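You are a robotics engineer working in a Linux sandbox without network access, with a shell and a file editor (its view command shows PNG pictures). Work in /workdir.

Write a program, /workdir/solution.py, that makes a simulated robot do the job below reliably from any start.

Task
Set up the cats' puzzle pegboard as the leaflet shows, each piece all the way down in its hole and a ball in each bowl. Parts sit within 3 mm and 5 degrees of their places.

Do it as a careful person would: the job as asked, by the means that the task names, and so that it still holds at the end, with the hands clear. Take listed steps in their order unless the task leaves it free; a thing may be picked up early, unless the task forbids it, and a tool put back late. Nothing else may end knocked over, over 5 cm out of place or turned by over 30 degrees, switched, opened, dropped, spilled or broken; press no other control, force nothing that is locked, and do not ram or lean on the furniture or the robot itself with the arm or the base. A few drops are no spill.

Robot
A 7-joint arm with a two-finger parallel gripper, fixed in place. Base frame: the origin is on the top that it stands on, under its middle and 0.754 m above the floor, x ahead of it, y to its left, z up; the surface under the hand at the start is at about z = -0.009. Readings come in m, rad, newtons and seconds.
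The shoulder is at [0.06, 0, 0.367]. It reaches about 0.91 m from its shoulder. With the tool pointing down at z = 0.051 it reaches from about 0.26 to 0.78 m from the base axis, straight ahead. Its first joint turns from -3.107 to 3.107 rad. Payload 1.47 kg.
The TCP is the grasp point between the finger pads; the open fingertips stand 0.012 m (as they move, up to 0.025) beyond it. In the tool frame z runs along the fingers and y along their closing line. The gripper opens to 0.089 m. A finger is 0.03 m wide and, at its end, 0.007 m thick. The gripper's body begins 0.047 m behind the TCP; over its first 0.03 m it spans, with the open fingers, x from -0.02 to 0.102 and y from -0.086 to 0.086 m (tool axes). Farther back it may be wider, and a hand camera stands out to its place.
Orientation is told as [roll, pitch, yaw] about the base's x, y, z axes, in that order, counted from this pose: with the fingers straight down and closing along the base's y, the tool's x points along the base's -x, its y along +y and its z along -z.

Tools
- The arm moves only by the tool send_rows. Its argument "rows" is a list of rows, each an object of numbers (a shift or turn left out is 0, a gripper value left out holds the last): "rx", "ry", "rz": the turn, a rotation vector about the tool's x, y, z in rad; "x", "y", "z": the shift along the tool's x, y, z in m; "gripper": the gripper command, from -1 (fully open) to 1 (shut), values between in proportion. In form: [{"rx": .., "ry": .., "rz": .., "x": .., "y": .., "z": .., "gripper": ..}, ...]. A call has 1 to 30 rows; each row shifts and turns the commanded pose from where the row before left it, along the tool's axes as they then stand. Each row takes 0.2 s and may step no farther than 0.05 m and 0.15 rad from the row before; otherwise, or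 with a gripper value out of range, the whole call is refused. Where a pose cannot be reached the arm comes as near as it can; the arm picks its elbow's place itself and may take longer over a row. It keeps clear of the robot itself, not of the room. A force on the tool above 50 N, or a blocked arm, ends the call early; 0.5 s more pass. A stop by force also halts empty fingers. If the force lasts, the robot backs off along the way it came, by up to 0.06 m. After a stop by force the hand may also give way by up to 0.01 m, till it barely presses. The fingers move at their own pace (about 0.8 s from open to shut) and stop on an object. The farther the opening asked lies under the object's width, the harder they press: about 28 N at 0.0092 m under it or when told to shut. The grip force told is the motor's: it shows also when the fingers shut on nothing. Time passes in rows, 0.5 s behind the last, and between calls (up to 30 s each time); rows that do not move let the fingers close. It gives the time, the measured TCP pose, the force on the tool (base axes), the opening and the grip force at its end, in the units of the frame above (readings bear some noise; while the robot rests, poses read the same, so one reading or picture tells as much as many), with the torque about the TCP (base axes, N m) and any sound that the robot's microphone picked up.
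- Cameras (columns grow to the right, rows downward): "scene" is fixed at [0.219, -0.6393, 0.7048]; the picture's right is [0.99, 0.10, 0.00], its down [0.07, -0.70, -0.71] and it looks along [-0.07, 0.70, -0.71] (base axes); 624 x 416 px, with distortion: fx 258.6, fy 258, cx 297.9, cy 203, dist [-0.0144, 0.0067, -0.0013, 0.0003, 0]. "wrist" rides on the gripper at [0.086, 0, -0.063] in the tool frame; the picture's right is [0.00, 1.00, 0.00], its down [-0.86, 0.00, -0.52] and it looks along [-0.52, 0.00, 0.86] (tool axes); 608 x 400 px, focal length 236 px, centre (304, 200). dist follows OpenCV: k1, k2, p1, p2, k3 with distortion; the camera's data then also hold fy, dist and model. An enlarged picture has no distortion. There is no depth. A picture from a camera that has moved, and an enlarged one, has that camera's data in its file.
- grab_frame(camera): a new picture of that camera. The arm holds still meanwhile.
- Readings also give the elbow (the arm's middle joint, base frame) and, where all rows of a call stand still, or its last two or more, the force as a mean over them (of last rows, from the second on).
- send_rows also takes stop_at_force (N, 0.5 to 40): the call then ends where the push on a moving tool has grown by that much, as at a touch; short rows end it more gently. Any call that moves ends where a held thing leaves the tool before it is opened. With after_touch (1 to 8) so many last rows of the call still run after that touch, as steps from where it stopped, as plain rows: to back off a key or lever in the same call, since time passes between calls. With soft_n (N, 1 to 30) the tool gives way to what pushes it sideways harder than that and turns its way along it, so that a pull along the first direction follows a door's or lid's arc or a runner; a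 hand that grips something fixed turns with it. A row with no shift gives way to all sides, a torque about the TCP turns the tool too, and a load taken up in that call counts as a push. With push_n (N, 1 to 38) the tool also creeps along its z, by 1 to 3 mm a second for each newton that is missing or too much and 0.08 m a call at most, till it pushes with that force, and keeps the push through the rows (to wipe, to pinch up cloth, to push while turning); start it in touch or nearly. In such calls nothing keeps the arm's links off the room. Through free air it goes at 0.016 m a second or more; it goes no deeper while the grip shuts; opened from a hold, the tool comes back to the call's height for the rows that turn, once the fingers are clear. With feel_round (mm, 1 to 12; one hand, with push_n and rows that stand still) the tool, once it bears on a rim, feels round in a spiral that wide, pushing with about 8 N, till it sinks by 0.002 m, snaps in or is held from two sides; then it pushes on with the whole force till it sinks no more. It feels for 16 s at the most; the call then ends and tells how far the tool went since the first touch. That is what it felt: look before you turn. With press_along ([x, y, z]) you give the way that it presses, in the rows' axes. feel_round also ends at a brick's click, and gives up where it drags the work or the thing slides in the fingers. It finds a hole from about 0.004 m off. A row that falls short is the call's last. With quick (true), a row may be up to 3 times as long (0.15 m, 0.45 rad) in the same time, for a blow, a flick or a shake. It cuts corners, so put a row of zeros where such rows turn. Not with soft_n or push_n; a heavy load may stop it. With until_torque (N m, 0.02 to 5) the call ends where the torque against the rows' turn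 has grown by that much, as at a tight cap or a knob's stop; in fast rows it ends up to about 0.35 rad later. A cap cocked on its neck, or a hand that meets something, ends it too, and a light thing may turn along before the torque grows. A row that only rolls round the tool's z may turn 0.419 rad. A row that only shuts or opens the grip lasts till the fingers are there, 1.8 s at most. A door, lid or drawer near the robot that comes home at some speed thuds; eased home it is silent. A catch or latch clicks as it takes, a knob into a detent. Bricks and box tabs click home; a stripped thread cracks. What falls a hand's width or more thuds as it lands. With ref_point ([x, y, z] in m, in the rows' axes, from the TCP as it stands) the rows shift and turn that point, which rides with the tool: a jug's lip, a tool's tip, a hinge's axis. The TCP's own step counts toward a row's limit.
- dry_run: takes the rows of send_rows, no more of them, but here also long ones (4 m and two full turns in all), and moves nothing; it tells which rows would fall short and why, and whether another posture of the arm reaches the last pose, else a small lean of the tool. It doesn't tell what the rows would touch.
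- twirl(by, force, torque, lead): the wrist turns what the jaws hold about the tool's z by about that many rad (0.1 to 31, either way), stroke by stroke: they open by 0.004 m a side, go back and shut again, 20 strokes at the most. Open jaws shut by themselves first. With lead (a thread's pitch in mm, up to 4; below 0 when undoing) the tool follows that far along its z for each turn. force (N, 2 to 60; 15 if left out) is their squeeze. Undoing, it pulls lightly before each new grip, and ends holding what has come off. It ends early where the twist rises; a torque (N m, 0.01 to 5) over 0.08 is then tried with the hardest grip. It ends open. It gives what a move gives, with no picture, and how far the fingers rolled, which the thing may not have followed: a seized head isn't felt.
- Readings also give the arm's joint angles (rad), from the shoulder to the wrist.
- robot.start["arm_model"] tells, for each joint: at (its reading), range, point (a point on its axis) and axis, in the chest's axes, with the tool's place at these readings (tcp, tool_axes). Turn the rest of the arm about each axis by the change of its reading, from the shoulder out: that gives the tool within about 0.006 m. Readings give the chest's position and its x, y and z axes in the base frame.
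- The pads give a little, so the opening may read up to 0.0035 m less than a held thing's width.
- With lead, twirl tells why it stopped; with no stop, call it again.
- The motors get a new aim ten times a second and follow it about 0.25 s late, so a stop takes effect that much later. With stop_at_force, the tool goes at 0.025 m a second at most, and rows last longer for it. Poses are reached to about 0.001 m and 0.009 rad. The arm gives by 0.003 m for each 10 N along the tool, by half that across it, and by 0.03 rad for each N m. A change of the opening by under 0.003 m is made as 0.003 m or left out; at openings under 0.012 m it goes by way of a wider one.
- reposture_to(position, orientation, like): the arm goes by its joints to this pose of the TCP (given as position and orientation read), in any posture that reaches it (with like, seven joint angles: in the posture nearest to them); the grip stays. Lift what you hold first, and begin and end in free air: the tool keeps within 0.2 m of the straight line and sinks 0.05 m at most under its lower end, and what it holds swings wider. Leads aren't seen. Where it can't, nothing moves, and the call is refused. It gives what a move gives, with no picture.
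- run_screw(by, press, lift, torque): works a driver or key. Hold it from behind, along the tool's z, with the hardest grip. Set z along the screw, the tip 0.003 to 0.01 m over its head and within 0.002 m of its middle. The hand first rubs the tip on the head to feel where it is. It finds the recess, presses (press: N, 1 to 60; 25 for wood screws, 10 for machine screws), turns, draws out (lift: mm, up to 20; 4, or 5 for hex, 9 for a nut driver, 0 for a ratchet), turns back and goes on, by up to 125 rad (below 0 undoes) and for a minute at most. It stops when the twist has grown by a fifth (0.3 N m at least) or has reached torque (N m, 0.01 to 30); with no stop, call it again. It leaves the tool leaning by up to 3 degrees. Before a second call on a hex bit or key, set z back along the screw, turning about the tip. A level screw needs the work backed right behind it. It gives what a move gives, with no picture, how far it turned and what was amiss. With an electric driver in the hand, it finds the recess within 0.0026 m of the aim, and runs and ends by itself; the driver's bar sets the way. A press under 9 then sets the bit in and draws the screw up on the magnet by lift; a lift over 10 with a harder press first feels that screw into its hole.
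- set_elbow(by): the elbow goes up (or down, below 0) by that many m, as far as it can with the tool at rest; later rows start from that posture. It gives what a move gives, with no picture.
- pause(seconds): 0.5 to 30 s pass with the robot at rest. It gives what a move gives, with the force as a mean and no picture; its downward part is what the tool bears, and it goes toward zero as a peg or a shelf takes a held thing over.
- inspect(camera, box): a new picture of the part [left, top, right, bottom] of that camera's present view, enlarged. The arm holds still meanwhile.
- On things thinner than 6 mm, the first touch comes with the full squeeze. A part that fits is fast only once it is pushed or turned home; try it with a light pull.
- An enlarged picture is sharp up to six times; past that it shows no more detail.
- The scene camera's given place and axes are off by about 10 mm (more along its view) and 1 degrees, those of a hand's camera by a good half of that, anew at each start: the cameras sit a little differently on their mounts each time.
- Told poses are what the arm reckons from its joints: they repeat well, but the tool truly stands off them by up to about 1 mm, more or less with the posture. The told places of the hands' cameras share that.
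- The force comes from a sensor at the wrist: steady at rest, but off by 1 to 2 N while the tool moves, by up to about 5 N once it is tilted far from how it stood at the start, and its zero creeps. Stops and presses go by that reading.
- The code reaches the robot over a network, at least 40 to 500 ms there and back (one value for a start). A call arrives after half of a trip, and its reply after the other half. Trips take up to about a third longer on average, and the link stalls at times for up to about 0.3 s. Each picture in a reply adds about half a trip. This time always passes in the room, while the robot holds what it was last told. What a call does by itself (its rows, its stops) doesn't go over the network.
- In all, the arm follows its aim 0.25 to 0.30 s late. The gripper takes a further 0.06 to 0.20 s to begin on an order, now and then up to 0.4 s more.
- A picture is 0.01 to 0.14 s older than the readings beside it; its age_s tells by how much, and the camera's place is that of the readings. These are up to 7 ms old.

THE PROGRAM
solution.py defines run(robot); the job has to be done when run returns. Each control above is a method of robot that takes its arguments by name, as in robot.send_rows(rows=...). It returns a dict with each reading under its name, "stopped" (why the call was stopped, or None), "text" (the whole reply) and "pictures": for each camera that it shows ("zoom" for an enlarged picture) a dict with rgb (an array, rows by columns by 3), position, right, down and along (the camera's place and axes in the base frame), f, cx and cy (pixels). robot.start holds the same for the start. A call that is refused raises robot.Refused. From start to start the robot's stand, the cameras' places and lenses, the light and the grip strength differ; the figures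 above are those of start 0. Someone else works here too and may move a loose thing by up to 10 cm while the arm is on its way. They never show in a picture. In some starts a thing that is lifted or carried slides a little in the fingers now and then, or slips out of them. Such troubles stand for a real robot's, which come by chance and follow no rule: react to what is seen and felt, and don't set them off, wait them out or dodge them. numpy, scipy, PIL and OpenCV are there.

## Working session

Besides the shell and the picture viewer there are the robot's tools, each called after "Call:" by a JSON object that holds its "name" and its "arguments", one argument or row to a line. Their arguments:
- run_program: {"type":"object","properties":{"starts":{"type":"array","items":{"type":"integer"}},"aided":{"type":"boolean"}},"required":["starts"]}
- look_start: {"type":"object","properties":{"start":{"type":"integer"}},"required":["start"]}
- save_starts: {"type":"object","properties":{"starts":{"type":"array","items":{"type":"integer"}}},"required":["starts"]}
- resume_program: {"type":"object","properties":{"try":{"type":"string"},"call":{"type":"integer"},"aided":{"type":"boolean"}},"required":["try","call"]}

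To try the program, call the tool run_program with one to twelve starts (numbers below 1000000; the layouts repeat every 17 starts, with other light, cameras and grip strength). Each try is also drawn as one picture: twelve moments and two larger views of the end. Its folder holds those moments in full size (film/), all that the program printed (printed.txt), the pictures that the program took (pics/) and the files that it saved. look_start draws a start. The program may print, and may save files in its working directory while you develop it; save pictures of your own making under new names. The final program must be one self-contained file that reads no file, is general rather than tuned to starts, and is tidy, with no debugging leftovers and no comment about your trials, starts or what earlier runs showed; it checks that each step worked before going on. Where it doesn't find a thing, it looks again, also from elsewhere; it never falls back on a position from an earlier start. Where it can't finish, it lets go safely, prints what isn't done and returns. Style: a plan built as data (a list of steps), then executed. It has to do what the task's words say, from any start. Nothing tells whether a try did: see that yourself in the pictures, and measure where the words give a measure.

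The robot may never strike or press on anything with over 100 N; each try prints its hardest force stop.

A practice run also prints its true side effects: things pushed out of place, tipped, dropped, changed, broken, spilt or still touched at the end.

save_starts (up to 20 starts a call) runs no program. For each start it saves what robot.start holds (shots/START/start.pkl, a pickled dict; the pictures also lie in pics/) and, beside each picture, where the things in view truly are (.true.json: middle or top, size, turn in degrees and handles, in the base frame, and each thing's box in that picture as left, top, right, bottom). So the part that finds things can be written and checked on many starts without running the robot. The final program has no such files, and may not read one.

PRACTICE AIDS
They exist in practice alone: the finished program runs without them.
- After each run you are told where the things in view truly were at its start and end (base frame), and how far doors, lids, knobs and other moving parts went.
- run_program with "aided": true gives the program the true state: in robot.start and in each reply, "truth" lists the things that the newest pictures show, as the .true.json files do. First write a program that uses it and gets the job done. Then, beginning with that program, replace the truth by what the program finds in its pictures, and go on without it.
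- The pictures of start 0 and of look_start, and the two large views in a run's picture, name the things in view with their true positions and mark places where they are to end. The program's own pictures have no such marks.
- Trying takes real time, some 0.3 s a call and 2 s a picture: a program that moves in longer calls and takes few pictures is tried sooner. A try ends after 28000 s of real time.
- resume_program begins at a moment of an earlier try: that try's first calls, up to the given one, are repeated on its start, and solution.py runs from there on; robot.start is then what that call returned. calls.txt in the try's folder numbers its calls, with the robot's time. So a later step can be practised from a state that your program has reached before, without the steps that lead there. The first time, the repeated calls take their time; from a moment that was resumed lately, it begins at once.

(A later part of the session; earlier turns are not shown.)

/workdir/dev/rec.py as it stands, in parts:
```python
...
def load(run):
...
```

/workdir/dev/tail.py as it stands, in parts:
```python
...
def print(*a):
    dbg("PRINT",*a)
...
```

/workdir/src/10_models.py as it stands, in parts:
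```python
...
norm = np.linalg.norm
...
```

```bash
cd /workdir && cat dev/tail.py dev/rec.py dev/viz.py dev/show.py; ls runs/014_start7 runs/014_start7/pics | head -30; cut -c1-210 runs/014_start7/log.txt
```

```text
# ---- development recorder
import pickle as _pk, time as _tm, traceback as _tb
np.set_printoptions(suppress=True, linewidth=200)
_KNOWN={'time_s','position','orientation','wrist_force','wrist_torque','finger_gap','finger_force','joint angles','elbow',"joints allow a turn about the tool's z of",'chest position','chest axes','mean force'}
_LOG=[]; _REC=[]
def dbg(*a):
    _LOG.append(f"[{len(_REC)}] "+" ".join(str(x) for x in a))
_print=print
def print(*a):
    dbg("PRINT",*a)
class _Rec:
    def __init__(s,r): s._r=r; s.start=r.start; s.Refused=r.Refused; s.truth=r.start.get('truth')
    def __getattr__(s,n):
        def f(**k):
            try: r=getattr(s._r,n)(**k)
            except s.Refused as e:
                _REC.append((n,k,'refused '+str(e))); raise
            _REC.append((n,k,r))
            if r.get('pictures'): s.truth=r.get('truth')
            if n in('send_rows','pause','reposture_to','set_elbow'):
                ex=[l[:110] for l in r['text'].split('\n') if l.split(':')[0] not in _KNOWN and 'changed by as much' not in l]
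                if ex: dbg('>>',r['time_s'],ex)
            return r
        return f
_run=run
def run(robot):
    global _ROBOT
    t=_tm.time(); c=_tm.process_time(); _ROBOT=_Rec(robot)
    try: _run(_ROBOT)
    except Exception: dbg('CRASH',_tb.format_exc()); _print('CRASH')
    dbg('real',round(_tm.time()-t),'cpu',round(_tm.process_time()-c))
    open('log.txt','w').write('\n'.join(_LOG)+'\n')
    def slim(r):
        if isinstance(r,dict) and r.get('pictures'):
            r=dict(r); r['pictures']={k:{a:(int(b.astype(np.int64).sum()) if a=='rgb' else b) for a,b in v.items()} for k,v in r['pictures'].items()}
        return r
    _pk.dump((slim(robot.start),[(n,k,slim(r)) for n,k,r in _REC]),open('rec.pkl','wb'))
    _print('\n'.join([l[:160] for l in _LOG if 'PRINT' in l][-4:]))
"""load(run) -> (start, calls); calls = [(name, kwargs, reply)], pictures re-attached from pics/ by checksum"""
import pickle,glob,numpy as np
from PIL import Image
def load(run):
    start,calls=pickle.load(open(f'{run}/rec.pkl','rb'))
    ims={}
    for f in glob.glob(f'{run}/pics/*.png'):
        a=np.array(Image.open(f).convert('RGB')); ims[int(a.astype(np.int64).sum())]=(a,f)
    for r in [start]+[c[2] for c in calls]:
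        if isinstance(r,dict):
            for p in (r.get('pictures') or {}).values(): p['rgb'],p['file']=ims.get(p['rgb'],(None,None))
    return start,calls
def views(run,S,corr=None):
    """[(call number, camera, View, truth)]"""
    import re
    start,calls=load(run)
    if corr is None:
        l=[l for l in open(f'{run}/log.txt') if 'calibrate' in l][-1]; x=np.array(l.split('[')[2].split(']')[0].split(),float); corr=x[:6]; board=S.frame(x[6:9],S.turn(x[9]*S.Z))
    class R: pass
    R.start=start; arm=S.Arm(R); out=[]
    for i,(n,k,r) in enumerate(calls):
        if not isinstance(r,dict): continue
        if 'position' in r: arm.reading=r
        if r.get('pictures'):
            p=list(r['pictures'].values())[0]
            v=S.View(p,corr,arm.pose,arm.gap) if k['camera']=='wrist' else S.View(p)
            v.file=p['file']; out.append((i+1,k['camera'],v,r.get('truth')))
    return out,board,start
import cv2,numpy as np
def draw(S,v,items,img=None,sc=1):
    img=cv2.resize(v.rgb[...,::-1],None,fx=sc,fy=sc,interpolation=cv2.INTER_CUBIC) if img is None else img
    for k,p,c in items:
        pts,n=S.outline(v,k.parts,p,3/sc*1.5)
        if len(pts):
            for u in (v.project(S.apply(p,pts))+.5)*sc-.5: img[int(round(u[1])),int(round(u[0]))]=c
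    return img
def sheet(ims,n,out='tmp/m.png'):
    H=max(i.shape[0] for i in ims);W=max(i.shape[1] for i in ims)
    L=[cv2.copyMakeBorder(i,0,H-i.shape[0],0,W-i.shape[1],0) for i in ims]
    while len(L)%n: L.append(L[0]*0)
    cv2.imwrite(out,np.vstack([np.hstack(L[i:i+n]) for i in range(0,len(L),n)]))
"""show.py run call... : montage of the pictures taken at or right before these recorder call numbers"""
import sys; sys.path[:0]=['.','dev']
import rec,viz,cv2,glob
run=glob.glob('runs/'+sys.argv[1]+'*')[0]; sc=float(sys.argv[2]); start,calls=rec.load(run); ims=[]
for c in map(int,sys.argv[3:]):
    i=c-1
    while not(isinstance(calls[i][2],dict) and calls[i][2].get('pictures')): i-=1
    im=list(calls[i][2]['pictures'].values())[0]['rgb'][...,::-1].copy(); im=cv2.resize(im,None,fx=sc,fy=sc,interpolation=cv2.INTER_AREA); cv2.putText(im,str(i+1),(3,14),0,.5,(0,0,255),1); ims.append(im)
viz.sheet(ims,min(len(ims),int(3/sc)))
runs/014_start7:
calls.txt
film
film.png
log.txt
pics
printed.txt
rec.pkl
solution.py

runs/014_start7/pics:
000_scene.json
000_scene.png
000_wrist.json
000_wrist.png
006_wrist.json
006_wrist.png
010_wrist.json
010_wrist.png
011_zoom.json
011_zoom.png
012_zoom.json
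012_zoom.png
016_wrist.json
016_wrist.png
019_wrist.json
019_wrist.png
023_wrist.json
023_wrist.png
026_wrist.json
[10] leaflet [[-0.01, -0.877, 0.481], [0.127, 0.251, 0.043]] 16 473.304
[13] calibrate [ 0.      0.      0.      0.0021 -0.0051 -0.0015  0.247  -0.1496  0.0225 -1.8281] [39] 0.049
[16] calibrate [ 0.003   0.      0.0012  0.003  -0.0035 -0.0092  0.244  -0.1481  0.022  -1.8201] [39, 38] 0.071
[19] calibrate [ 0.0023 -0.0015  0.0032  0.0035 -0.0046 -0.008   0.2443 -0.1491  0.0193 -1.8216] [39, 38, 35] 0.077
[22] calibrate [ 0.0013 -0.0026  0.0035  0.0044 -0.001  -0.0175  0.2439 -0.1502  0.0185 -1.8111] [39, 38, 35, 38] 0.198
[25] calibrate [ 0.0015 -0.0026  0.0035  0.0044 -0.0024 -0.0152  0.2439 -0.1502  0.0186 -1.8136] [39, 38, 35, 38, 37] 0.182
[28] calibrate [ 0.0015 -0.0026  0.0034  0.0044 -0.0023 -0.015   0.2439 -0.1502  0.0186 -1.8139] [39, 38, 35, 38, 37, 35] 0.169
[34] calibrate [ 0.0019 -0.0027  0.0034  0.0039 -0.0048 -0.0094  0.2439 -0.1503  0.0187 -1.8199] [39, 38, 35, 38, 37, 35, 28, 17] 0.167
[34] leaflet [[-0.008, -0.878, 0.478], [0.125, 0.253, 0.041]] [212.89370728 210.55090206 197.94347326]
[34] found wavy rib 0.89 [-0.2796  0.0996 -0.016 ] [0. 0. 1.]
[34] found toadstool peg 1.0 [-0.2247 -0.0446 -0.016 ] [0. 0. 1.]
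[34] found paw bowl 0.94 [-0.3031 -0.0151 -0.016 ] [0. 0. 1.]
[34] found paw bowl 1.0 [-0.2277  0.03   -0.016 ] [0. 0. 1.]
[34] found paw bowl 0.92 [-0.3901  0.0534 -0.0134] [-0.41 -0.5   0.76]
[34] found rattle ball 1.0 [-0.2545 -0.1048  0.    ] [0. 0. 1.]
[34] found rattle ball 0.96 [-0.3165 -0.1049  0.    ] [0. 0. 1.]
[34] found rattle ball 0.96 [-0.3785 -0.1049  0.    ] [0. 0. 1.]
[34] found arched tunnel 0.93 [ 0.2798  0.0348 -0.016 ] [0. 0. 1.]
[34] found wavy rib 0.92 [ 0.2797  0.0996 -0.016 ] [0. 0. 1.]
[34] found tall cone 1.0 [ 0.2201 -0.0372 -0.016 ] [0. 0. 1.]
[34] found tall cone 0.96 [ 0.2797 -0.0374 -0.016 ] [0. 0. 1.]
[34] found tall cone 1.0 [ 0.3399 -0.037  -0.016 ] [0. 0. 1.]
[34] found short cone 0.92 [ 0.2203 -0.0992 -0.016 ] [0. 0. 1.]
[34] found short cone 0.88 [ 0.2799 -0.0987 -0.016 ] [0. 0. 1.]
[34] found short cone 0.9 [ 0.3397 -0.0996 -0.016 ] [0. 0. 1.]
[35] transfer arched tunnel cost [0.   0.01 0.  ] pick [-1.24  0.45  0.06  0.    0.   -0.58] drop [-1.23  0.24  0.07  0.    0.   -0.59]
[39] measure arched tunnel 0.91 [-0.1 -0.1] 0.003
[41] gripped 0.0397 0.04 28.5 [-0.15 -0.03  0.44] [ 0.3 -0.1 -0.1]
[45] sight board [-0.   0.3 -0.1] | [-0.7 -0.1 -0.1] [0. 0. 0.] 0.75 | [-1.2 -0.1 -1.1] [0.  0.3 0.1] 0.76 
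[47] pushed [ 0.1  0.2 14.2] yaw 0.3 F[0.2 0.  0.4] -> [ 0.1  0.2 11. ] yaw 0.3 F[ 0.2  0.3 -0.1] short 0.0
[48] >> 90.7 ['the tool went since the first touch: [-0.001, 0.0007, -0.0051]']
[48] felt [ 0.2 -0.3 -5.1] yaw -0.6 F[0.  0.4 8.5]
[51] check arched tunnel at column 7, row 1 [-0.1  0.1 -0.1] 0.76 [0.69 0.95]
[52] transfer wavy rib cost [0.94 0.1  0.53] pick [ 0.32  0.38  0.05 -0.24  0.25  0.78] drop [-0.07  0.14  0.06 -0.32  0.13  1.17]
[56] measure wavy rib 0.64 [0.5 0.5] 0.008
[59] gripped 0.0168 0.0156 27.5 [1.08 0.35 0.37] [-0.5 -0.5  0.1]
[61] >> 119.9 ["out of reach, approached as far as the arm can: row 21 (row 21: the arm would meet the robot's body; short by "]
[61] short 34.3 0.007 None
[64] PRINT wavy rib at column 2, row 1: it could not be carried over
[71] found wavy rib 0.65 [-0.1018 -0.0811 -0.012 ] [0. 0. 1.]
[72] transfer wavy rib cost [0.   0.01 0.  ] pick [-1.13  0.49  0.04  0.    0.   -0.38] drop [-0.61  0.23  0.05  0.    0.    0.67]
[76] measure wavy rib 0.92 [ 0.5 -0.5] 0.001
[79] gripped 0.0173 0.0139 28.5 [-1.47 -0.26  0.19] [-0.1 -0.5  0.2]
[83] sight board [-0.3  0.9 -0.1] | [-0.   0.3 -0. ] [-0.   0.   5.6] 0.63 | [-1.9 -0.3 -1.6] [0.  0.9 5.6] 0.69 
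[85] pushed [-0.5 -0.1 14.9] yaw 0.3 F[-0.  -0.3 -0.3] -> [-0.4  0.1 10.1] yaw 0.3 F[ 0.6 -0.  -0.6] short 0.0
[86] >> 184.9 ['the tool went since the first touch: [0.0003, -0.0001, -0.001]']
[86] felt [-0.1  0.2 -1.2] yaw 0.8 F[-0.2  0.7  7.4]
[89] check wavy rib at column 4, row 3 [-0.   0.  -1.1] 0.79 [0.86 0.91]
[90] transfer tall cone cost [0.   0.06 0.  ] pick [-1.38  0.42  0.04  0.    0.    0.  ] drop [-0.75  0.34  0.05  0.    0.    0.  ]
[94] measure tall cone 0.94 [ 0.7 -0.7] 0.0
[96] gripped 0.0221 0.022 28.0 [-0.27 -0.56  0.24] [ 0.1 -0.2  0.3]
[100] sight board [-1.   0.2 -0.2] | [-0.2 -0.5 -0. ] [0. 0. 0.] 0.98 | [-0.7 -0.5 -1.1] [ 0.  -2.1 -0. ] 0.96 
[103] pushed [ 0.1 -0.2 14.5] yaw -0.0 F[ 0.3 -0.3  0.1] -> [0.2 0.1 0.8] yaw -0.0 F[ 0.3 -0.6  0.6] short 0.0
[106] check tall cone at column 6, row 5 [0.  0.  0.1] 1.0 [1.   0.88]
[107] transfer tall cone cost [0.   0.07 0.  ] pick [-1.31  0.37  0.04  0.    0.   -0.26] drop [-0.91  0.32  0.05  0.    0.    0.52]
[111] measure tall cone 0.84 [ 0.1 -0.2] 0.0
[113] gripped 0.0216 0.022 27.4 [-0.04 -0.26  0.28] [-0.4 -0.1 -1.3]
[117] sight board [-1.1  0.6 -0.1] | [ 0.4 -0.5 -0. ] [-0.  0.  0.] 0.95 | [-0.5 -0.4 -1.6] [-0.  -2.2 -0. ] 0.94 
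[119] pushed [ 0.2 -0.4 14.5] yaw -0.1 F[ 0.  -0.6  0.1] -> [0.4 0.1 0.7] yaw -0.1 F[ 0.3 -1.1  0.5] short 0.0
[122] check tall cone at column 7, row 4 [-0.   0.   0.1] 1.0 [1.   0.88]
[123] transfer tall cone cost [0.   0.07 0.  ] pick [-1.44  0.47  0.04  0.    0.    0.26] drop [-0.93  0.38  0.05  0.    0.    0.  ]
[127] measure tall cone 1.0 [ 0.2 -0.7] 0.0
[132] gripped 0.0216 0.022 27.9 [-0.33 -0.54  0.28] [-0.2  0.1 -0.6]
[136] sight board [-1.2  0.6 -0.1] | [ 0.7 -0.3 -0. ] [-0. -0. -0.] 0.96 | [-1.  -0.1 -2.6] [-0.  -1.7  0. ] 0.98 
[139] pushed [ 0.7  0.1 15.3] yaw -0.0 F[ 0.2 -0.8 -0.3] -> [ 0.9 -0.1  0.8] yaw -0.0 F[ 1.5 -0.4  0.7] short 0.0
[142] check tall cone at column 8, row 5 [-0.   0.   0.7] 0.88 [1.   0.88]
[143] transfer short cone cost [0.33 0.07 0.  ] pick [-1.56  0.45  0.04  0.    0.    0.  ] drop [-0.69  0.28  0.05  0.    0.   -0.52]
[147] measure short cone 0.97 [-0.2 -0.9] 0.0
[149] gripped 0.0216 0.022 28.1 [-0.47 -0.4   0.13] [ 0.1 -0.2 -0.4]
[153] sight board [-0.8  0.6 -0.3] | [ 0.5 -0.5 -0. ] [ 0.  0. -0.] 0.72 | [-0.7 -0.4 -1.3] [-0.  -0.5  0. ] 0.79 
[156] pushed [-0.3 -0.  15. ] yaw -0.1 F[ 0.4 -0.7 -0. ] -> [ 0.5 -0.1 11.2] yaw -0.1 F[ 0.4 -0.7  0.5] short 0.0
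[157] >> 317.7 ['the tool went since the first touch: [0.0003, 0.0002, -0.0003]']
[157] felt [ 0.6 -0.2 -0.1] yaw -0.2 F[ 1.  -0.9  7.6]
[160] check short cone at column 5, row 4 [0.  0.  0.3] 0.85 [0.82 0.81]
[161] transfer short cone cost [0.33 0.07 0.  ] pick [-1.52  0.4   0.04  0.    0.   -0.26] drop [-0.89  0.27  0.05  0.    0.    0.  ]
[165] measure short cone 0.97 [-1.3 -0.3] 0.0
[167] gripped 0.0221 0.022 28.0 [-0.41 -0.6   0.13] [-0.2  0.4 -0.5]
[171] sight board [-1.   0.9 -0.1] | [-0.6 -0.1 -0. ] [0. 0. 0.] 0.78 | [-1.4 -0.1 -1. ] [ 0. -1.  0.] 0.81 
[173] pushed [-0.3  0.5 14.7] yaw 0.0 F[-0.1 -0.4  0.2] -> [-0.5  0.1 10.8] yaw 0.0 F[ 0.4 -0.7 -0.2] short 0.0
[174] >> 361.6 ['the tool went since the first touch: [0.0001, 0.0003, -0.0003]']
[174] felt [-0.4  0.4 -0. ] yaw -0.6 F[ 1.2 -1.3  7.5]
[177] check short cone at column 6, row 3 [-0.   0.   0.2] 1.0 [1.   0.81]
[178] transfer short cone cost [0.33 0.07 0.  ] pick [-1.47  0.34  0.04  0.    0.   -0.26] drop [-1.09  0.32  0.05  0.    0.   -0.52]
[182] measure short cone 0.99 [-0.4 -0. ] 0.0
[185] gripped 0.0221 0.022 28.2 [-0.53 -0.42  0.25] [ 0.3  0.5 -0.6]
[189] sight board [-1.2  1.2 -0.1] | [ 0.2 -0.4 -0. ] [ 0.  0. -0.] 0.79 | [-1.1 -0.3 -1.6] [ 0.  -0.4 -0. ] 0.76 
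[192] pushed [ 0.2 -0.1 15.1] yaw -0.1 F[ 0.6 -0.4  0.1] -> [ 0.5 -0.1  0.6] yaw -0.1 F[ 0.4 -1.   1.1] short 0.0
[195] check short cone at column 8, row 3 [ 0.   0.  -0.1] 0.81 [0.83 0.81]
[196] transfer toadstool peg cost [0.   0.   0.01] pick [ 0.38  0.21  0.05  0.    0.   -1.05] drop [-0.43  0.22  0.06  0.    0.   -1.31]
[200] measure toadstool peg 1.0 [-0.2 -0. ] 0.0
[202] gripped 0.0397 0.04 28.1 [-0.55 -0.59  0.7 ] [-0.2  0.3 -0.2]
[206] sight board [-0.5  0.9 -0.3] | [ 0.2 -0.  -0. ] [-0. -0.  0.] 0.90 | [-1.   0.1 -1.1] [ 0.   0.1 -0. ] 0.93 
[208] pushed [-0.3  0.4 15.2] yaw -0.0 F[ 0.6 -0.5 -0.2] -> [-0.2  0.5 11.4] yaw -0.0 F[ 0.4 -0.6  0.5] short 0.0
[209] >> 418.4 ['the tool went since the first touch: [-0.0011, -0.0007, -0.0113]', 'stopped in row 3: it sank and bears again, or is held from two sides; the commanded pose is now the measured o']
[209] felt [ 0.7  0.7 -0.1] yaw 0.1 F[ 0.7 -1.5  6.4]
[212] check toadstool peg at column 3, row 3 [ 0.   0.  -0.8] 1.0 [1. 1.]
[213] transfer paw bowl cost [0. 0. 0.] pick [0.54 0.28 0.05 0.   0.   0.  ] drop [-0.07  0.22  0.05  0.    0.    1.05]
[217] measure paw bowl 0.91 [1.2 1.5] 0.0
[219] gripped 0.0541 0.054 27.7 [-0.67 -0.77  0.31] [ 0.4 -0.1  0.6]
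[223] sight board [-0.3  0.9  0. ] | [ 2.2  0.3 -0. ] [-0.  0.  0.] 0.50 | [-5.1  0.2 -3.7] [ 0.   3.5 -0. ] 0.70 SLID
[226] pushed [-0.3 -0.7 15.2] yaw 0.0 F[-0.5  0.  -0.1] -> [-0.3 -0.2  8.4] yaw 0.0 F[-0.9  0.1 -0.1] short 0.0
[227] >> 453.1 ['the tool went since the first touch: [-0.0011, -0.0007, -0.0129]', 'stopped in row 3: it sank and bears again, or is held from two sides; the commanded pose is now the measured o']
[227] felt [-2.   0.  -4.7] yaw -0.0 F[-1.7  0.3  6.5]
[230] check paw bowl at column 1, row 3 [-0.   0.  -1.4] 0.57 [1.   0.92]
[231] transfer paw bowl cost [0. 0. 0.] pick [0.23 0.28 0.05 0.   0.   0.  ] drop [-0.12  0.3   0.05  0.    0.    0.  ]
[235] measure paw bowl 0.97 [1.  0.4] 0.0
[237] gripped 0.0536 0.054 27.6 [-0.84 -0.72  0.47] [ 0.1  0.1 -0.5]
[241] sight board [ 0.   0.6 -0.1] | [ 0.3  0.2 -0. ] [ 0. -0.  0.] 0.60 | [-2.  -0.  -1.3] [0.  2.1 0. ] 0.57 
[243] pushed [-0.1 -0.  15.2] yaw -0.0 F[-0.6 -0.8  0. ] -> [0.9 0.2 0.6] yaw 0.0 F[ 0.  -0.4  0.5] short 0.0
[246] check paw bowl at column 1, row 5 [-0.  -0.   0.1] 0.66 [1.   0.95]
[247] transfer paw bowl cost [0.   0.12 0.  ] pick [ 0.61  0.37  0.04 -0.3  -0.64 -0.18] drop [-0.38  0.3   0.05  0.    0.    0.52]
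[251] measure paw bowl 0.64 [ 0.5 -1.2] 0.028
[254] gripped 0.0547 0.054 27.5 [-0.6  -0.41  0.13] [-0.3  0.6  0.2]
[258] sight board [-0.3  0.6 -0.2] | [-1.5 -1.2  0. ] [ 0. -0.  0.] 0.35 | [-2.7 -0.9  8.5] [ 0.   9.7 -0. ] 0.73 SLID
[261] pushed [ 0.  -0.3 15.2] yaw 0.2 F[-1.  -0.6 -0.4] -> [ 0.4 -0.8 10.6] yaw 0.2 F[-0.7 -0.5 -0.3] short 1.1
[262] >> 523.2 ['the tool went since the first touch: [-0.001, 0.0011, -0.0048]']
[262] felt [1.  0.6 4.6] yaw -1.8 F[-0.4 -0.7  7.5]
[264] short 5.5 0.019 None
[265] check paw bowl at column 3, row 5 [ 0.  -0.  -1.8] 0.63 [1.   0.92]
[266] transfer rattle ball cost [0.   0.   0.49] pick [0.85 0.24 0.04 0.   0.   0.  ] drop [-0.07  0.22  0.08  0.    0.    0.52]
[270] measure rattle ball 1.0 [0.3 0.4] 0.0
[273] gripped 0.0296 0.03 27.8 [-0.7  -0.61 -0.18] [0.1 0.1 0.2]
[279] check rattle ball at column 1, row 3 [0.2 0.3 0.5] 0.91 [1. 1.]
[280] transfer rattle ball cost [0.   0.   0.47] pick [0.94 0.3  0.04 0.   0.   0.  ] drop [-0.12  0.3   0.08  0.    0.    0.  ]
[284] measure rattle ball 1.0 [0.3 0.6] 0.0
[287] gripped 0.0296 0.03 27.7 [-0.73 -0.76  0.02] [0.3 0.4 0.2]
[293] check rattle ball at column 1, row 5 [-0.2 -0.1  0.6] 0.82 [0.96 1.  ]
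[294] transfer rattle ball cost [0.   0.08 0.47] pick [ 0.7   0.19  0.04  0.    0.   -1.05] drop [-0.38  0.3   0.08  0.    0.    0.  ]
[298] measure rattle ball 1.0 [ 0.2 -0. ] 0.0
[298] gone wavy rib [ 0.19  -0.032  0.007] 0.22485611527054397 0.7988165680473372
[302] gripped 0.0296 0.03 27.7 [-0.41 -0.51 -0.04] [-0.4 -0.2 -0.1]
[308] PRINT rattle ball at column 3, row 5: it did not get down to its bowl
[312] found wavy rib 0.63 [-0.0965 -0.0788 -0.    ] [0. 0. 1.]
[313] dry 17 would fall short: row 16, 17 (row 16: joint 6, 7 at its end (1 is at the shoulder); short by 0.012 m and 0.052 rad; another posture of the arm reaches the last pose)
[314] >> 612.2 ['out of reach, approached as far as the arm can: row 1']
[315] dry 17 would fall short: row 16, 17 (row 16: joint 6, 7 at its end (1 is at the shoulder); short by 0.013 m and 0.052 rad; another posture of the arm reaches the last pose)
[316] dry 22 would fall short: row 17, 18, 19, 20, 21, 22 (row 17: joint 6, 7 at its end (1 is at the shoulder); short by 0.007 m and 0.035 rad; another posture of the arm reaches the last pose)
[317] >> 613.6 ['out of reach, approached as far as the arm can: row 1']
[318] dry 22 would fall short: row 17, 18, 19, 20, 21, 22 (row 17: joint 6, 7 at its end (1 is at the shoulder); short by 0.007 m and 0.035 rad; another posture of the arm reaches the last pose)
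[319] dry 15 would fall short: row 15 (row 15: joint 6, 7 at its end (1 is at the shoulder); short by 0.026 m and 0.087 rad; another posture of the arm reaches the last pose)
[320] >> 615.0 ['out of reach, approached as far as the arm can: row 1']
[321] dry 15 would fall short: row 15 (row 15: joint 6, 7 at its end (1 is at the shoulder); short by 0.026 m and 0.087 rad; another posture of the arm reaches the last pose)
[334] dry 16 would fall short: row 11, 12, 13, 14, 15, 16 (row 11: joint 6, 7 at its end (1 is at the shoulder); short by 0.01 m and 0.087 rad; another posture of the arm reaches the last pose)
[335] >> 636.6 ['out of reach, approached as far as the arm can: row 1']
[336] dry 16 would fall short: row 11, 12, 13, 14, 15, 16 (row 11: joint 6, 7 at its end (1 is at the shoulder); short by 0.01 m and 0.087 rad; another posture of the arm reaches the last pose)
[337] dry 17 would fall short: row 11, 12, 13, 14, 15, 16, 17 (row 11: joint 6, 7 at its end (1 is at the shoulder); short by 0.012 m and 0.122 rad; another posture of the arm reaches the last pose)
[338] >> 638.0 ['out of reach, approached as far as the arm can: row 1']
[339] dry 17 would fall short: row 11, 12, 13, 14, 15, 16, 17 (row 11: joint 6, 7 at its end (1 is at the shoulder); short by 0.013 m and 0.122 rad; another posture of the arm reaches the last pose)
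[340] dry 26 would fall short: row 21, 22, 23, 24, 25, 26 (row 21: joint 6, 7 at its end (1 is at the shoulder); short by 0.015 m and 0.105 rad; another posture of the arm reaches the last pose)
[341] >> 639.4 ['out of reach, approached as far as the arm can: row 1']
[342] dry 26 would fall short: row 21, 22, 23, 24, 25, 26 (row 21: joint 6, 7 at its end (1 is at the shoulder); short by 0.015 m and 0.105 rad; another posture of the arm reaches the last pose)
[343] dry 24 would fall short: row 23, 24 (row 23: joint 6, 7 at its end (1 is at the shoulder); short by 0.015 m and 0.087 rad; another posture of the arm reaches the last pose)
[344] >> 640.8 ['out of reach, approached as far as the arm can: row 1']
[345] dry 24 would fall short: row 23, 24 (row 23: joint 6, 7 at its end (1 is at the shoulder); short by 0.015 m and 0.087 rad; another posture of the arm reaches the last pose)
[346] dry 28 would fall short: row 22, 23, 24, 25, 26, 27, 28 (row 22: joint 6, 7 at its end (1 is at the shoulder); short by 0.013 m and 0.087 rad; another posture of the arm reaches the last pose)
[347] >> 642.4 ['out of reach, approached as far as the arm can: row 1']
[348] dry 28 would fall short: row 22, 23, 24, 25, 26, 27, 28 (row 22: joint 6, 7 at its end (1 is at the shoulder); short by 0.013 m and 0.087 rad; another posture of the arm reaches the last pose)
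[349] dry 30 would fall short: row 21, 22, 23, 24, 25, 26, 27, 28, 29, 30 (row 21: joint 6, 7 at its end (1 is at the shoulder); short by 0.011 m and 0.105 rad; another posture of the arm reaches the last pose)
[350] >> 643.8 ['out of reach, approached as far as the arm can: row 1']
[351] dry 30 would fall short: row 21, 22, 23, 24, 25, 26, 27, 28, 29, 30 (row 21: joint 6, 7 at its end (1 is at the shoulder); short by 0.011 m and 0.105 rad; another posture of the arm reaches the last pose)
[352] dry 16 would fall short: row 11, 12, 13, 14, 15, 16 (row 11: joint 6, 7 at its end (1 is at the shoulder); short by 0.024 m and 0.209 rad; another posture of the arm reaches the last pose)
[353] >> 645.2 ['out of reach, approached as far as the arm can: row 1']
[354] dry 16 would fall short: row 11, 12, 13, 14, 15, 16 (row 11: joint 6, 7 at its end (1 is at the shoulder); short by 0.024 m and 0.209 rad; another posture of the arm reaches the last pose)
[355] dry 27 would fall short: row 25, 26, 27 (row 25: joint 6, 7 at its end (1 is at the shoulder); short by 0.013 m and 0.087 rad; another posture of the arm reaches the last pose)
[356] >> 646.5 ['out of reach, approached as far as the arm can: row 1']
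[357] dry 27 would fall short: row 25, 26, 27 (row 25: joint 6, 7 at its end (1 is at the shoulder); short by 0.013 m and 0.087 rad; another posture of the arm reaches the last pose)
[358] dry 29 would fall short: row 21, 22, 23, 24, 25, 26, 27, 28, 29 (row 21: joint 6, 7 at its end (1 is at the shoulder); short by 0.004 m and 0.035 rad; another posture of the arm reaches the last pose)
[359] >> 648.0 ['out of reach, approached as far as the arm can: row 1']
[360] dry 29 would fall short: row 21, 22, 23, 24, 25, 26, 27, 28, 29 (row 21: joint 6, 7 at its end (1 is at the shoulder); short by 0.004 m and 0.035 rad; another posture of the arm reaches the last pose)
[361] dry 30 would fall short: row 19, 20, 21, 22, 23, 24, 25, 26, 27, 28, 29, 30 (row 19: joint 6, 7 at its end (1 is at the shoulder); short by 0.004 m and 0.035 rad; another posture of the arm reaches the la
[362] >> 649.4 ['out of reach, approached as far as the arm can: row 1']
[363] dry 30 would fall short: row 19, 20, 21, 22, 23, 24, 25, 26, 27, 28, 29, 30 (row 19: joint 6, 7 at its end (1 is at the shoulder); short by 0.004 m and 0.035 rad; another posture of the arm reaches the la
[370] dry 17 would fall short: row 15, 16, 17 (row 15: the arm would meet the robot's body; short by 0.021 m and 0.017 rad; another posture of the arm reaches the last pose)
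[371] >> 663.3 ['out of reach, approached as far as the arm can: row 1']
[372] dry 17 would fall short: row 15, 16, 17 (row 15: the arm would meet the robot's body; short by 0.022 m and 0.017 rad; another posture of the arm reaches the last pose)
[373] dry 18 would fall short: row 12, 13, 14, 15, 16, 17, 18 (row 12: the arm would meet the robot's body; short by 0.01 m and 0.0 rad; another posture of the arm reaches the last pose)
[374] >> 664.7 ['out of reach, approached as far as the arm can: row 1']
[375] dry 18 would fall short: row 12, 13, 14, 15, 16, 17, 18 (row 12: the arm would meet the robot's body; short by 0.01 m and 0.0 rad; another posture of the arm reaches the last pose)
[376] dry 17 would fall short: row 16, 17 (row 16: the arm would meet the robot's body; short by 0.02 m and 0.017 rad; another posture of the arm reaches the last pose)
[377] >> 666.1 ['out of reach, approached as far as the arm can: row 1']
[378] dry 17 would fall short: row 16, 17 (row 16: the arm would meet the robot's body; short by 0.02 m and 0.017 rad; another posture of the arm reaches the last pose)
[379] dry 19 would fall short: row 14, 15, 16, 17, 18, 19 (row 14: joint 6, 7 at its end (1 is at the shoulder); short by 0.025 m and 0.035 rad; another posture of the arm reaches the last pose)
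[380] >> 667.4 ['out of reach, approached as far as the arm can: row 1']
[381] dry 19 would fall short: row 14, 15, 16, 17, 18, 19 (row 14: joint 6, 7 at its end (1 is at the shoulder); short by 0.025 m and 0.035 rad; another posture of the arm reaches the last pose)
[382] dry 18 would fall short: row 13, 14, 15, 16, 17, 18 (row 13: the arm would meet the robot's body; short by 0.006 m and 0.0 rad; another posture of the arm reaches the last pose)
[383] >> 668.8 ['out of reach, approached as far as the arm can: row 1']
[384] dry 18 would fall short: row 13, 14, 15, 16, 17, 18 (row 13: the arm would meet the robot's body; short by 0.006 m and 0.0 rad; another posture of the arm reaches the last pose)
[385] dry 18 would fall short: row 15, 16, 17, 18 (row 15: the arm would meet the robot's body; short by 0.028 m and 0.035 rad; another posture of the arm reaches the last pose)
[386] >> 670.2 ['out of reach, approached as far as the arm can: row 1']
[387] dry 18 would fall short: row 15, 16, 17, 18 (row 15: the arm would meet the robot's body; short by 0.028 m and 0.035 rad; another posture of the arm reaches the last pose)
[388] dry 18 would fall short: row 13, 14, 15, 16, 17, 18 (row 13: the arm would meet the robot's body; short by 0.023 m and 0.035 rad; another posture of the arm reaches the last pose)
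[389] >> 671.6 ['out of reach, approached as far as the arm can: row 1']
[390] dry 18 would fall short: row 13, 14, 15, 16, 17, 18 (row 13: the arm would meet the robot's body; short by 0.023 m and 0.035 rad; another posture of the arm reaches the last pose)
[391] dry 18 would fall short: row 12, 13, 14, 15, 16, 17, 18 (row 12: the arm would meet the robot's body; short by 0.036 m and 0.052 rad; no clear posture reaches the last pose from here; it does with the too
[392] >> 673.0 ['out of reach, approached as far as the arm can: row 1']
[393] dry 18 would fall short: row 12, 13, 14, 15, 16, 17, 18 (row 12: the arm would meet the robot's body; short by 0.036 m and 0.052 rad; no clear posture reaches the last pose from here; it does with the too
[399] PRINT rattle ball at column 3, row 5: no such piece was found
[402] PRINT Not done: ['wavy rib at column 2, row 1', 'rattle ball at column 3, row 5']
[402] real 1166 cpu 33
```

```bash
cd /workdir && python - <<'E'
import sys; sys.path[:0]=['.','dev']
import rec,glob,numpy as np,pickle
for n in (0,1,2,3,4,5,7,9,10,12,13,14):
    start,calls=pickle.load(open(f'runs/014_start{n}/rec.pkl','rb'))
    t=start['truth']
    print(n,[(x['name'],np.round(x['centre'],3).tolist(),x.get('tilt')) for x in t if 'bowl' in x['name'] or (x.get('tilt') or 0)>3])
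E
grep -h "found paw bowl" runs/014_start*/log.txt | head -50; python dev/show.py 014_start7 1 31 251 258 265 312 402
```

```text
0 [('paw bowl', [0.462, 0.059, 0.022], 0), ('paw bowl', [0.479, 0.146, 0.022], 0), ('paw bowl', [0.563, 0.173, 0.022], 0)]
1 [('paw bowl', [0.322, -0.651, 0.024], 0), ('paw bowl', [0.409, -0.664, 0.024], 0), ('paw bowl', [0.44, -0.747, 0.024], 0)]
2 [('paw bowl', [0.333, 0.312, 0.028], 0), ('paw bowl', [0.293, 0.391, 0.028], 0), ('paw bowl', [0.344, 0.464, 0.028], 0)]
3 [('paw bowl', [0.312, 0.23, 0.024], 0), ('paw bowl', [0.268, 0.307, 0.024], 0), ('paw bowl', [0.314, 0.382, 0.024], 0)]
4 [('paw bowl', [0.696, -0.314, 0.024], 0), ('paw bowl', [0.776, -0.276, 0.024], 0), ('paw bowl', [0.848, -0.328, 0.024], 0)]
5 [('paw bowl', [0.622, -0.354, 0.028], 0), ('paw bowl', [0.701, -0.315, 0.028], 0), ('paw bowl', [0.774, -0.365, 0.028], 0)]
7 [('paw bowl', [0.329, 0.063, 0.025], 0), ('paw bowl', [0.304, 0.148, 0.025], 0), ('paw bowl', [0.367, 0.211, 0.025], 0)]
9 [('paw bowl', [0.389, 0.025, 0.031], 0), ('paw bowl', [0.394, 0.113, 0.031], 0), ('paw bowl', [0.474, 0.151, 0.031], 0)]
10 [('paw bowl', [0.289, 0.158, 0.023], 0), ('paw bowl', [0.239, 0.231, 0.023], 0), ('paw bowl', [0.279, 0.31, 0.023], 0)]
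12 [('paw bowl', [0.332, 0.21, 0.026], 0), ('paw bowl', [0.296, 0.291, 0.026], 0), ('paw bowl', [0.35, 0.361, 0.026], 0)]
13 [('paw bowl', [0.405, -0.582, 0.023], 0), ('paw bowl', [0.493, -0.581, 0.023], 0), ('paw bowl', [0.536, -0.659, 0.023], 0)]
14 [('paw bowl', [0.349, 0.172, 0.024], 0), ('paw bowl', [0.321, 0.256, 0.024], 0), ('paw bowl', [0.381, 0.321, 0.024], 0)]
[34] found paw bowl 0.98 [-0.2282  0.0299 -0.016 ] [0. 0. 1.]
[34] found paw bowl 0.96 [-0.3041 -0.0149 -0.016 ] [0. 0. 1.]
[34] found paw bowl 0.8 [-0.3793  0.03   -0.016 ] [0. 0. 1.]
[34] found paw bowl 1.0 [-0.2282  0.0301 -0.016 ] [0. 0. 1.]
[34] found paw bowl 1.0 [-0.304  -0.0148 -0.016 ] [0. 0. 1.]
[34] found paw bowl 0.85 [-0.3791  0.0303 -0.016 ] [0. 0. 1.]
[34] found paw bowl 0.81 [-0.3027 -0.0154 -0.016 ] [0. 0. 1.]
[34] found paw bowl 0.98 [-0.2277  0.0299 -0.016 ] [0. 0. 1.]
[34] found paw bowl 0.92 [-0.3981  0.0147 -0.0134] [-0.41 -0.5   0.76]
[49] found paw bowl 0.99 [-0.3038 -0.0147 -0.016 ] [0. 0. 1.]
[49] found paw bowl 1.0 [-0.2284  0.0303 -0.016 ] [0. 0. 1.]
[49] found paw bowl 0.78 [-0.3785  0.0295 -0.016 ] [0. 0. 1.]
[48] found paw bowl 1.0 [-0.2279  0.0298 -0.016 ] [0. 0. 1.]
[48] found paw bowl 0.98 [-0.3031 -0.0147 -0.016 ] [0. 0. 1.]
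[48] found paw bowl 0.91 [-0.4042  0.0557 -0.0055] [ 0.89 -0.09  0.46]
[50] found paw bowl 0.98 [-0.3033 -0.0147 -0.016 ] [0. 0. 1.]
[50] found paw bowl 1.0 [-0.2279  0.0301 -0.016 ] [0. 0. 1.]
[50] found paw bowl 0.89 [-0.3913  0.0533 -0.0134] [-0.41 -0.5   0.76]
[34] found paw bowl 0.99 [-0.2283  0.0296 -0.016 ] [0. 0. 1.]
[34] found paw bowl 0.93 [-0.3039 -0.0152 -0.016 ] [0. 0. 1.]
[34] found paw bowl 0.81 [-0.3789  0.0299 -0.016 ] [0. 0. 1.]
[102] found paw bowl 1.0 [-0.2277  0.0302 -0.016 ] [0. 0. 1.]
[102] found paw bowl 0.99 [-0.3037 -0.0148 -0.016 ] [0. 0. 1.]
[102] found paw bowl 0.86 [-0.3781  0.0302 -0.016 ] [0. 0. 1.]
[34] found paw bowl 1.0 [-0.2282  0.0301 -0.016 ] [0. 0. 1.]
[34] found paw bowl 1.0 [-0.3037 -0.0144 -0.016 ] [0. 0. 1.]
[34] found paw bowl 0.84 [-0.3784  0.0303 -0.016 ] [0. 0. 1.]
[34] found paw bowl 1.0 [-0.2277  0.0297 -0.016 ] [0. 0. 1.]
[34] found paw bowl 0.96 [-0.303 -0.015 -0.016] [0. 0. 1.]
[34] found paw bowl 0.76 [-0.3783  0.03   -0.016 ] [0. 0. 1.]
[34] found paw bowl 0.94 [-0.3031 -0.0151 -0.016 ] [0. 0. 1.]
[34] found paw bowl 1.0 [-0.2277  0.03   -0.016 ] [0. 0. 1.]
[34] found paw bowl 0.92 [-0.3901  0.0534 -0.0134] [-0.41 -0.5   0.76]
[34] found paw bowl 0.99 [-0.3037 -0.0151 -0.016 ] [0. 0. 1.]
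[34] found paw bowl 1.0 [-0.228   0.0298 -0.016 ] [0. 0. 1.]
[34] found paw bowl 0.89 [-0.3787  0.03   -0.016 ] [0. 0. 1.]
[298] found paw bowl 0.97 [-0.1206 -0.0372  0.0026] [-0.41 -0.5   0.76]
```

View /workdir/tmp/m.png

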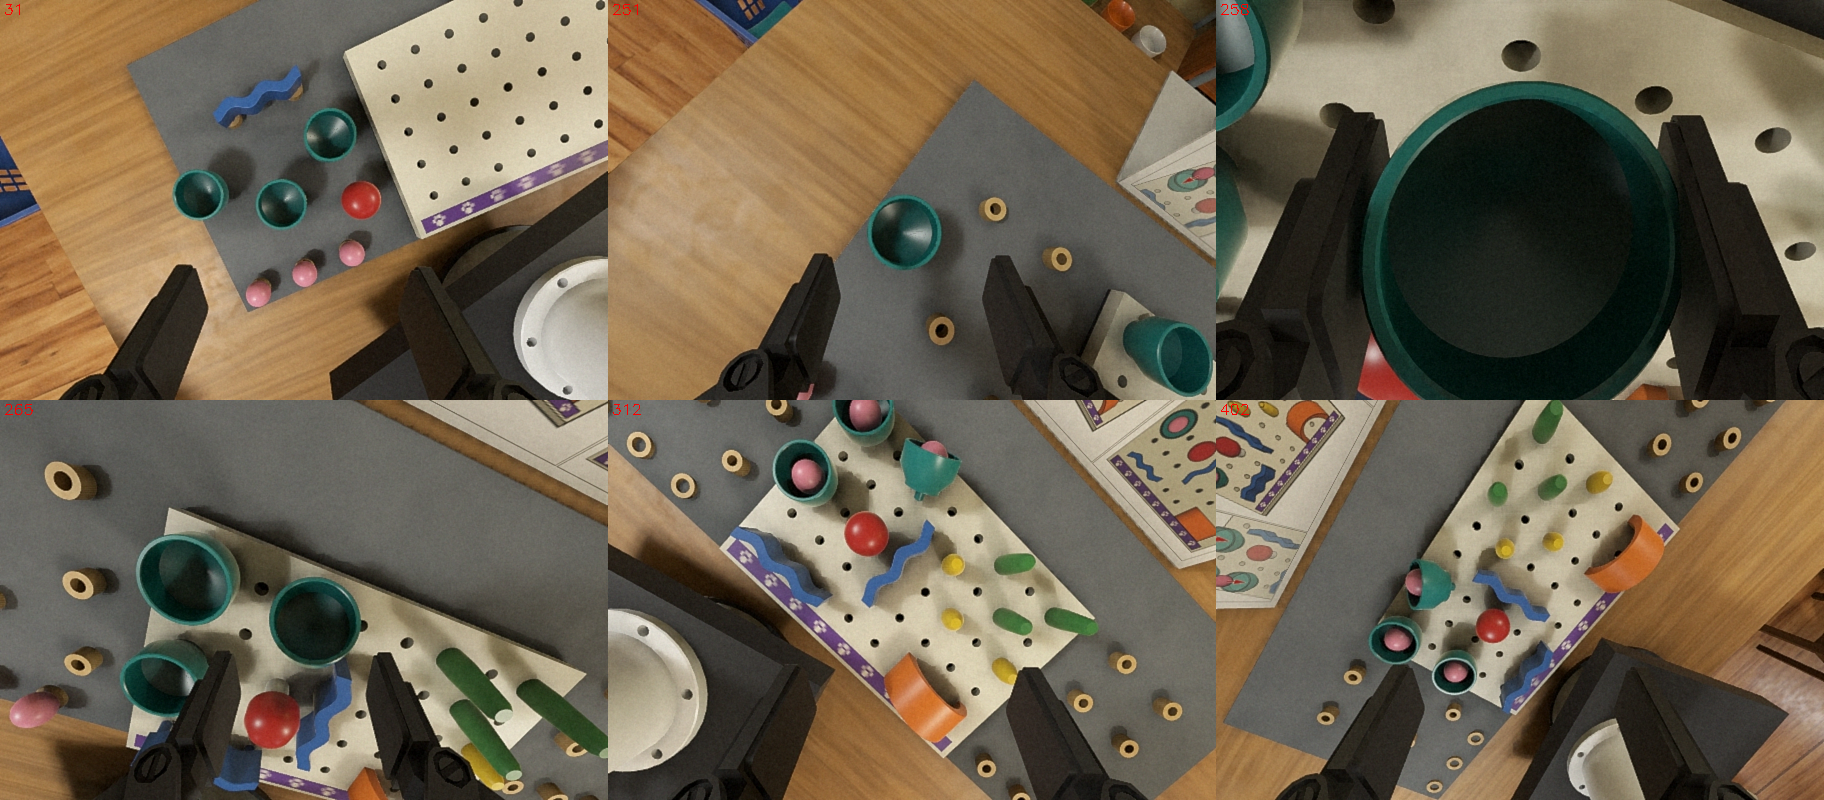

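```bash
cd /workdir && cat > dev/tl.py <<'E'
"""tl.py run from to : log lines merged with changes of the truth"""
import sys,glob,pickle,re,numpy as np
run=glob.glob('runs/'+sys.argv[1])[0]; a,b=(int(sys.argv[2]),int(sys.argv[3])) if len(sys.argv)>3 else (0,9999)
start,calls=pickle.load(open(run+'/rec.pkl','rb'))
ev=[]; last={}
for i,r in enumerate([start]+[c[2] for c in calls]):
    if isinstance(r,dict) and r.get('pictures') and r.get('truth'):
        for t in r['truth']:
            c=np.array(t['centre']); L=last.setdefault(t['name'],[])
            d=[np.linalg.norm(c-o) for o in L]
            if not d or min(d)>0.0015:
                if i: ev.append((i,0,f"   T {t['name']} {c.round(4).tolist()} yaw {t.get('yaw')} tilt {t.get('tilt')}"))
                L.append(c)
prev=None
for l in open(run+'/log.txt'):
    m=re.match(r'\[(\d+)\]',l)
    if m: prev=int(m[1])
    if 'out of reach, approached as far as the arm can: row 1\'' in l: continue
    ev.append((prev,1,l.rstrip()[:190]))
for i,_,l in sorted(ev,key=lambda e:e[:2]):
    if a<=i<=b: print(l)
E
python dev/tl.py 014_start9 34 112; python dev/tl.py 014_start0 30 60
```

```text
[34] calibrate [ 0.0051  0.007   0.0106  0.0076 -0.0009  0.0012  0.2372 -0.1472  0.0242 -2.1616] [39, 36, 34, 39, 33, 36, 31, 13] 0.155
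[34] leaflet [[-0.009, -0.874, 0.485], [0.125, 0.253, 0.041]] [185.47906494 181.38597626 167.59444082]
[34] found wavy rib 0.88 [-0.2799  0.0995 -0.016 ] [0. 0. 1.]
[34] found toadstool peg 1.0 [-0.225  -0.0448 -0.016 ] [0. 0. 1.]
[34] found paw bowl 0.99 [-0.3037 -0.0151 -0.016 ] [0. 0. 1.]
[34] found paw bowl 1.0 [-0.228   0.0298 -0.016 ] [0. 0. 1.]
[34] found paw bowl 0.89 [-0.3787  0.03   -0.016 ] [0. 0. 1.]
[34] found rattle ball 0.98 [-0.2549 -0.1051 -0.    ] [0. 0. 1.]
[34] found rattle ball 0.95 [-0.3168 -0.1051 -0.    ] [0. 0. 1.]
[34] found rattle ball 0.88 [-0.3788 -0.1051 -0.    ] [0. 0. 1.]
[34] found arched tunnel 0.92 [ 0.2801  0.0347 -0.016 ] [0. 0. 1.]
[34] found wavy rib 0.93 [ 0.28    0.0994 -0.016 ] [0. 0. 1.]
[34] found tall cone 1.0 [ 0.2202 -0.0372 -0.016 ] [0. 0. 1.]
[34] found tall cone 0.96 [ 0.2799 -0.0374 -0.016 ] [0. 0. 1.]
[34] found tall cone 1.0 [ 0.3399 -0.0372 -0.016 ] [0. 0. 1.]
[34] found short cone 0.85 [ 0.2204 -0.0997 -0.016 ] [0. 0. 1.]
[34] found short cone 0.88 [ 0.2801 -0.0994 -0.016 ] [0. 0. 1.]
[34] found short cone 0.83 [ 0.3399 -0.0999 -0.016 ] [0. 0. 1.]
[35] transfer arched tunnel cost [0.   0.01 0.07] pick [-1.45  0.4   0.07  0.    0.   -0.71] drop [-1.28  0.19  0.07  0.    0.   -0.88]
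[39] measure arched tunnel 0.9 [-0.1 -0.2] 0.003
[43] gripped 0.0395 0.04 27.8 [ 0.09  0.12 -0.16] [ 0.1  0.3 -0.1]
   T arched tunnel [0.114, -0.185, 0.065] yaw -124.0 tilt 0
[47] sight board [ 0.  -0.3 -0.1] | [-0.4  0.1 -0.1] [-0.   0.   0.1] 0.97 | [-0.9  0.2 -0.8] [-0.   0.5 -0.1] 0.96
[52] pushed [ 1.2  0.1 15.8] yaw 0.2 F[-0.3 -0.1 -0.8] -> [ 0.4  0.3 11.5] yaw 0.2 F[-0.7 -0.1 -0. ] short 0.0
[53] >> 78.5 ['the tool went since the first touch: [-0.0005, 0.0005, -0.0106]', 'stopped in row 3: it sank and bears again, or is held from two sides; the commanded pose is now the measured
[53] felt [ 0.1 -0.2  0.6] yaw 0.1 F[-1.2 -1.2  4.8]
   T arched tunnel [0.115, -0.186, 0.042] yaw -124.0 tilt 0
[56] check arched tunnel at column 7, row 1 [-0.1  0.1 -0.8] 0.75 [0.68 0.93]
[57] transfer wavy rib cost [0.08 0.02 0.02] pick [-1.34  0.45  0.05  0.1   0.14 -0.63] drop [-0.11  0.17  0.06 -0.17  0.05  1.28]
[61] measure wavy rib 0.99 [ 0.3 -0.8] 0.0
[63] gripped 0.0168 0.0162 27.6 [ 0.23 -0.25 -0.16] [ 0.2  0.  -0.1]
[65] >> 99.0 ['stopped in row 10: the held thing left the tool; the commanded pose is now the measured one']
[65] short 173.9 1.187 stopped in row 10: the held thing left the tool; the commanded pose is now the measured one
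[67] PRINT wavy rib at column 2, row 1: it is not in the fingers
   T wavy rib [0.193, -0.38, 0.029] yaw -99.0 tilt 3
[71] found wavy rib 0.96 [ 0.2178  0.0934 -0.016 ] [0. 0. 1.]
[72] transfer wavy rib cost [0.   0.02 0.  ] pick [0.07 0.42 0.05 0.   0.   1.22] drop [-0.61  0.23  0.05  0.    0.    0.33]
[76] measure wavy rib 0.95 [0.1 0.1] 0.002
[78] gripped 0.0171 0.0139 27.8 [-0.31  0.33  0.24] [ 0.8  0.3 -0.1]
   T wavy rib [0.249, -0.131, 0.052] yaw 153.0 tilt 0
[82] sight board [-0.  -0.3 -0.4] | [-0.5 -0.5 -0. ] [0.  0.  6.6] 0.51 | [-0.9 -0.6 -6.4] [0.  0.7 6.5] 0.83 SLID
[86] pushed [ 0.5 -0.1 14.5] yaw -0.1 F[-0.   0.2 -0.2] -> [ 0.6  0.3 10.8] yaw -0.1 F[-0.2  0.2 -0.1] short 0.0
[87] >> 144.1 ['the tool went since the first touch: [-0.0002, -0.0003, -0.0118]']
[87] felt [-1.4 -0.3 -3.4] yaw 0.9 F[0.1 0.  8. ]
   T wavy rib [0.248, -0.131, 0.032] yaw 146.0 tilt 0
[90] check wavy rib at column 4, row 3 [-0.1 -0.1 -0.3] 0.77 [0.85 0.94]
[91] transfer wavy rib cost [0.1  0.08 0.01] pick [-1.23  0.4   0.05 -0.06 -0.17  2.81] drop [-0.09  0.17  0.06 -0.17  0.05  1.26]
[95] measure wavy rib 0.97 [-0.3 -0.1] 0.029
[98] gripped 0.0168 0.0162 28.0 [-0.07  0.31  0.45] [-0.5 -0.2 -0.2]
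   T wavy rib [0.227, -0.019, 0.058] yaw -122.0 tilt 3
[102] sight board [-0.1 -0.1 -0.2] | [-0.1  0.3  0. ] [-0.  -0.1  1.9] 0.74 | [1.3 0.4 0.1] [-0.  -2.7  1.9] 0.79
[104] pushed [-0.6  0.4 15.2] yaw -0.2 F[0.4 0.3 0.2] -> [-0.8 -0.7 12.3] yaw -0.3 F[0.3 0.1 0.3] short 0.0
[105] >> 180.5 ['the tool went since the first touch: [-0.0019, -0.0002, -0.0148]', 'stops so far: 1, the hardest at 75 N', 'stopped in row 3: the force on the tool passed its limit at 75 N 
[105] felt [-1.2  0.5 -3.4] yaw 0.9 F[-1.2  0.3  6.4]
[106] >> 182.2 ['stops so far: 1, the hardest at 75 N']
[107] >> 184.1 ['stops so far: 1, the hardest at 75 N']
   T wavy rib [0.226, -0.019, 0.032] yaw -124.0 tilt 0
[108] check wavy rib at column 2, row 1 [-0.1  0.  -0.7] 0.76 [0.85 0.91]
[109] transfer tall cone cost [0.   0.07 0.  ] pick [-1.49  0.31  0.05  0.    0.   -0.26] drop [-0.85  0.32  0.05  0.    0.    0.  ]
[111] >> 191.3 ['stops so far: 1, the hardest at 75 N']
[112] >> 193.0 ['stops so far: 1, the hardest at 75 N']
[34] calibrate [ 0.0037  0.0009 -0.0044 -0.0043  0.0126  0.0012  0.2877 -0.091   0.0163 -2.2986] [40, 35, 35, 36, 35, 38, 18, 20] 0.106
[34] leaflet [[-0.006, -0.876, 0.482], [0.124, 0.253, 0.042]] [225.7192688  216.4216189  196.06292554]
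[34] found wavy rib 0.89 [-0.2803  0.0998 -0.016 ] [0. 0. 1.]
[34] found toadstool peg 1.0 [-0.2252 -0.0447 -0.016 ] [0. 0. 1.]
[34] found paw bowl 0.98 [-0.2282  0.0299 -0.016 ] [0. 0. 1.]
[34] found paw bowl 0.96 [-0.3041 -0.0149 -0.016 ] [0. 0. 1.]
[34] found paw bowl 0.8 [-0.3793  0.03   -0.016 ] [0. 0. 1.]
[34] found rattle ball 0.98 [-0.2551 -0.1051 -0.    ] [0. 0. 1.]
[34] found rattle ball 0.98 [-0.3172 -0.1051 -0.    ] [0. 0. 1.]
[34] found rattle ball 1.0 [-0.3793 -0.105  -0.    ] [0. 0. 1.]
[34] found arched tunnel 0.96 [ 0.2801  0.0349 -0.016 ] [0. 0. 1.]
[34] found wavy rib 0.94 [ 0.28    0.0997 -0.016 ] [0. 0. 1.]
[34] found tall cone 1.0 [ 0.2204 -0.0372 -0.016 ] [0. 0. 1.]
[34] found tall cone 0.98 [ 0.28  -0.037 -0.016] [0. 0. 1.]
[34] found tall cone 1.0 [ 0.34  -0.037 -0.016] [0. 0. 1.]
[34] found short cone 0.87 [ 0.2206 -0.0991 -0.016 ] [0. 0. 1.]
[34] found short cone 0.83 [ 0.28   -0.0994 -0.016 ] [0. 0. 1.]
[34] found short cone 0.83 [ 0.3399 -0.0998 -0.016 ] [0. 0. 1.]
[38] measure arched tunnel 0.73 [-0.2  0. ] 0.006
[40] gripped 0.04 0.04 27.9 [ 0.26 -0.12  0.31] [-0.   0.6 -0.4]
[42] >> 67.5 ['stopped in row 4: the held thing left the tool; the commanded pose is now the measured one']
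[42] short 22.4 0.003 stopped in row 4: the held thing left the tool; the commanded pose is now the measured one
[42] CRASH Traceback (most recent call last):
  File "solution.py", line 1746, in run
    try: _run(_ROBOT)
         ~~~~^^^^^^^^
  File "solution.py", line 1709, in run
    H.pick(tr); H.move([shifted(arm.goal,.018*Z)],step=.004); H.move([shifted(arm.goal,.08*Z)],step=.02)
                                                              ~~~~~~^^^^^^^^^^^^^^^^^^^^^^^^^^^^^^^^^^^^
  File "solution.py", line 1510, in move
    self.check_hold()
    ~~~~~~~~~~~~~~~^^
  File "solution.py", line 1505, in check_hold
    raise Setback("it is not in the fingers")
<run_path>.Setback: it is not in the fingers

[42] real 70 cpu 7
```

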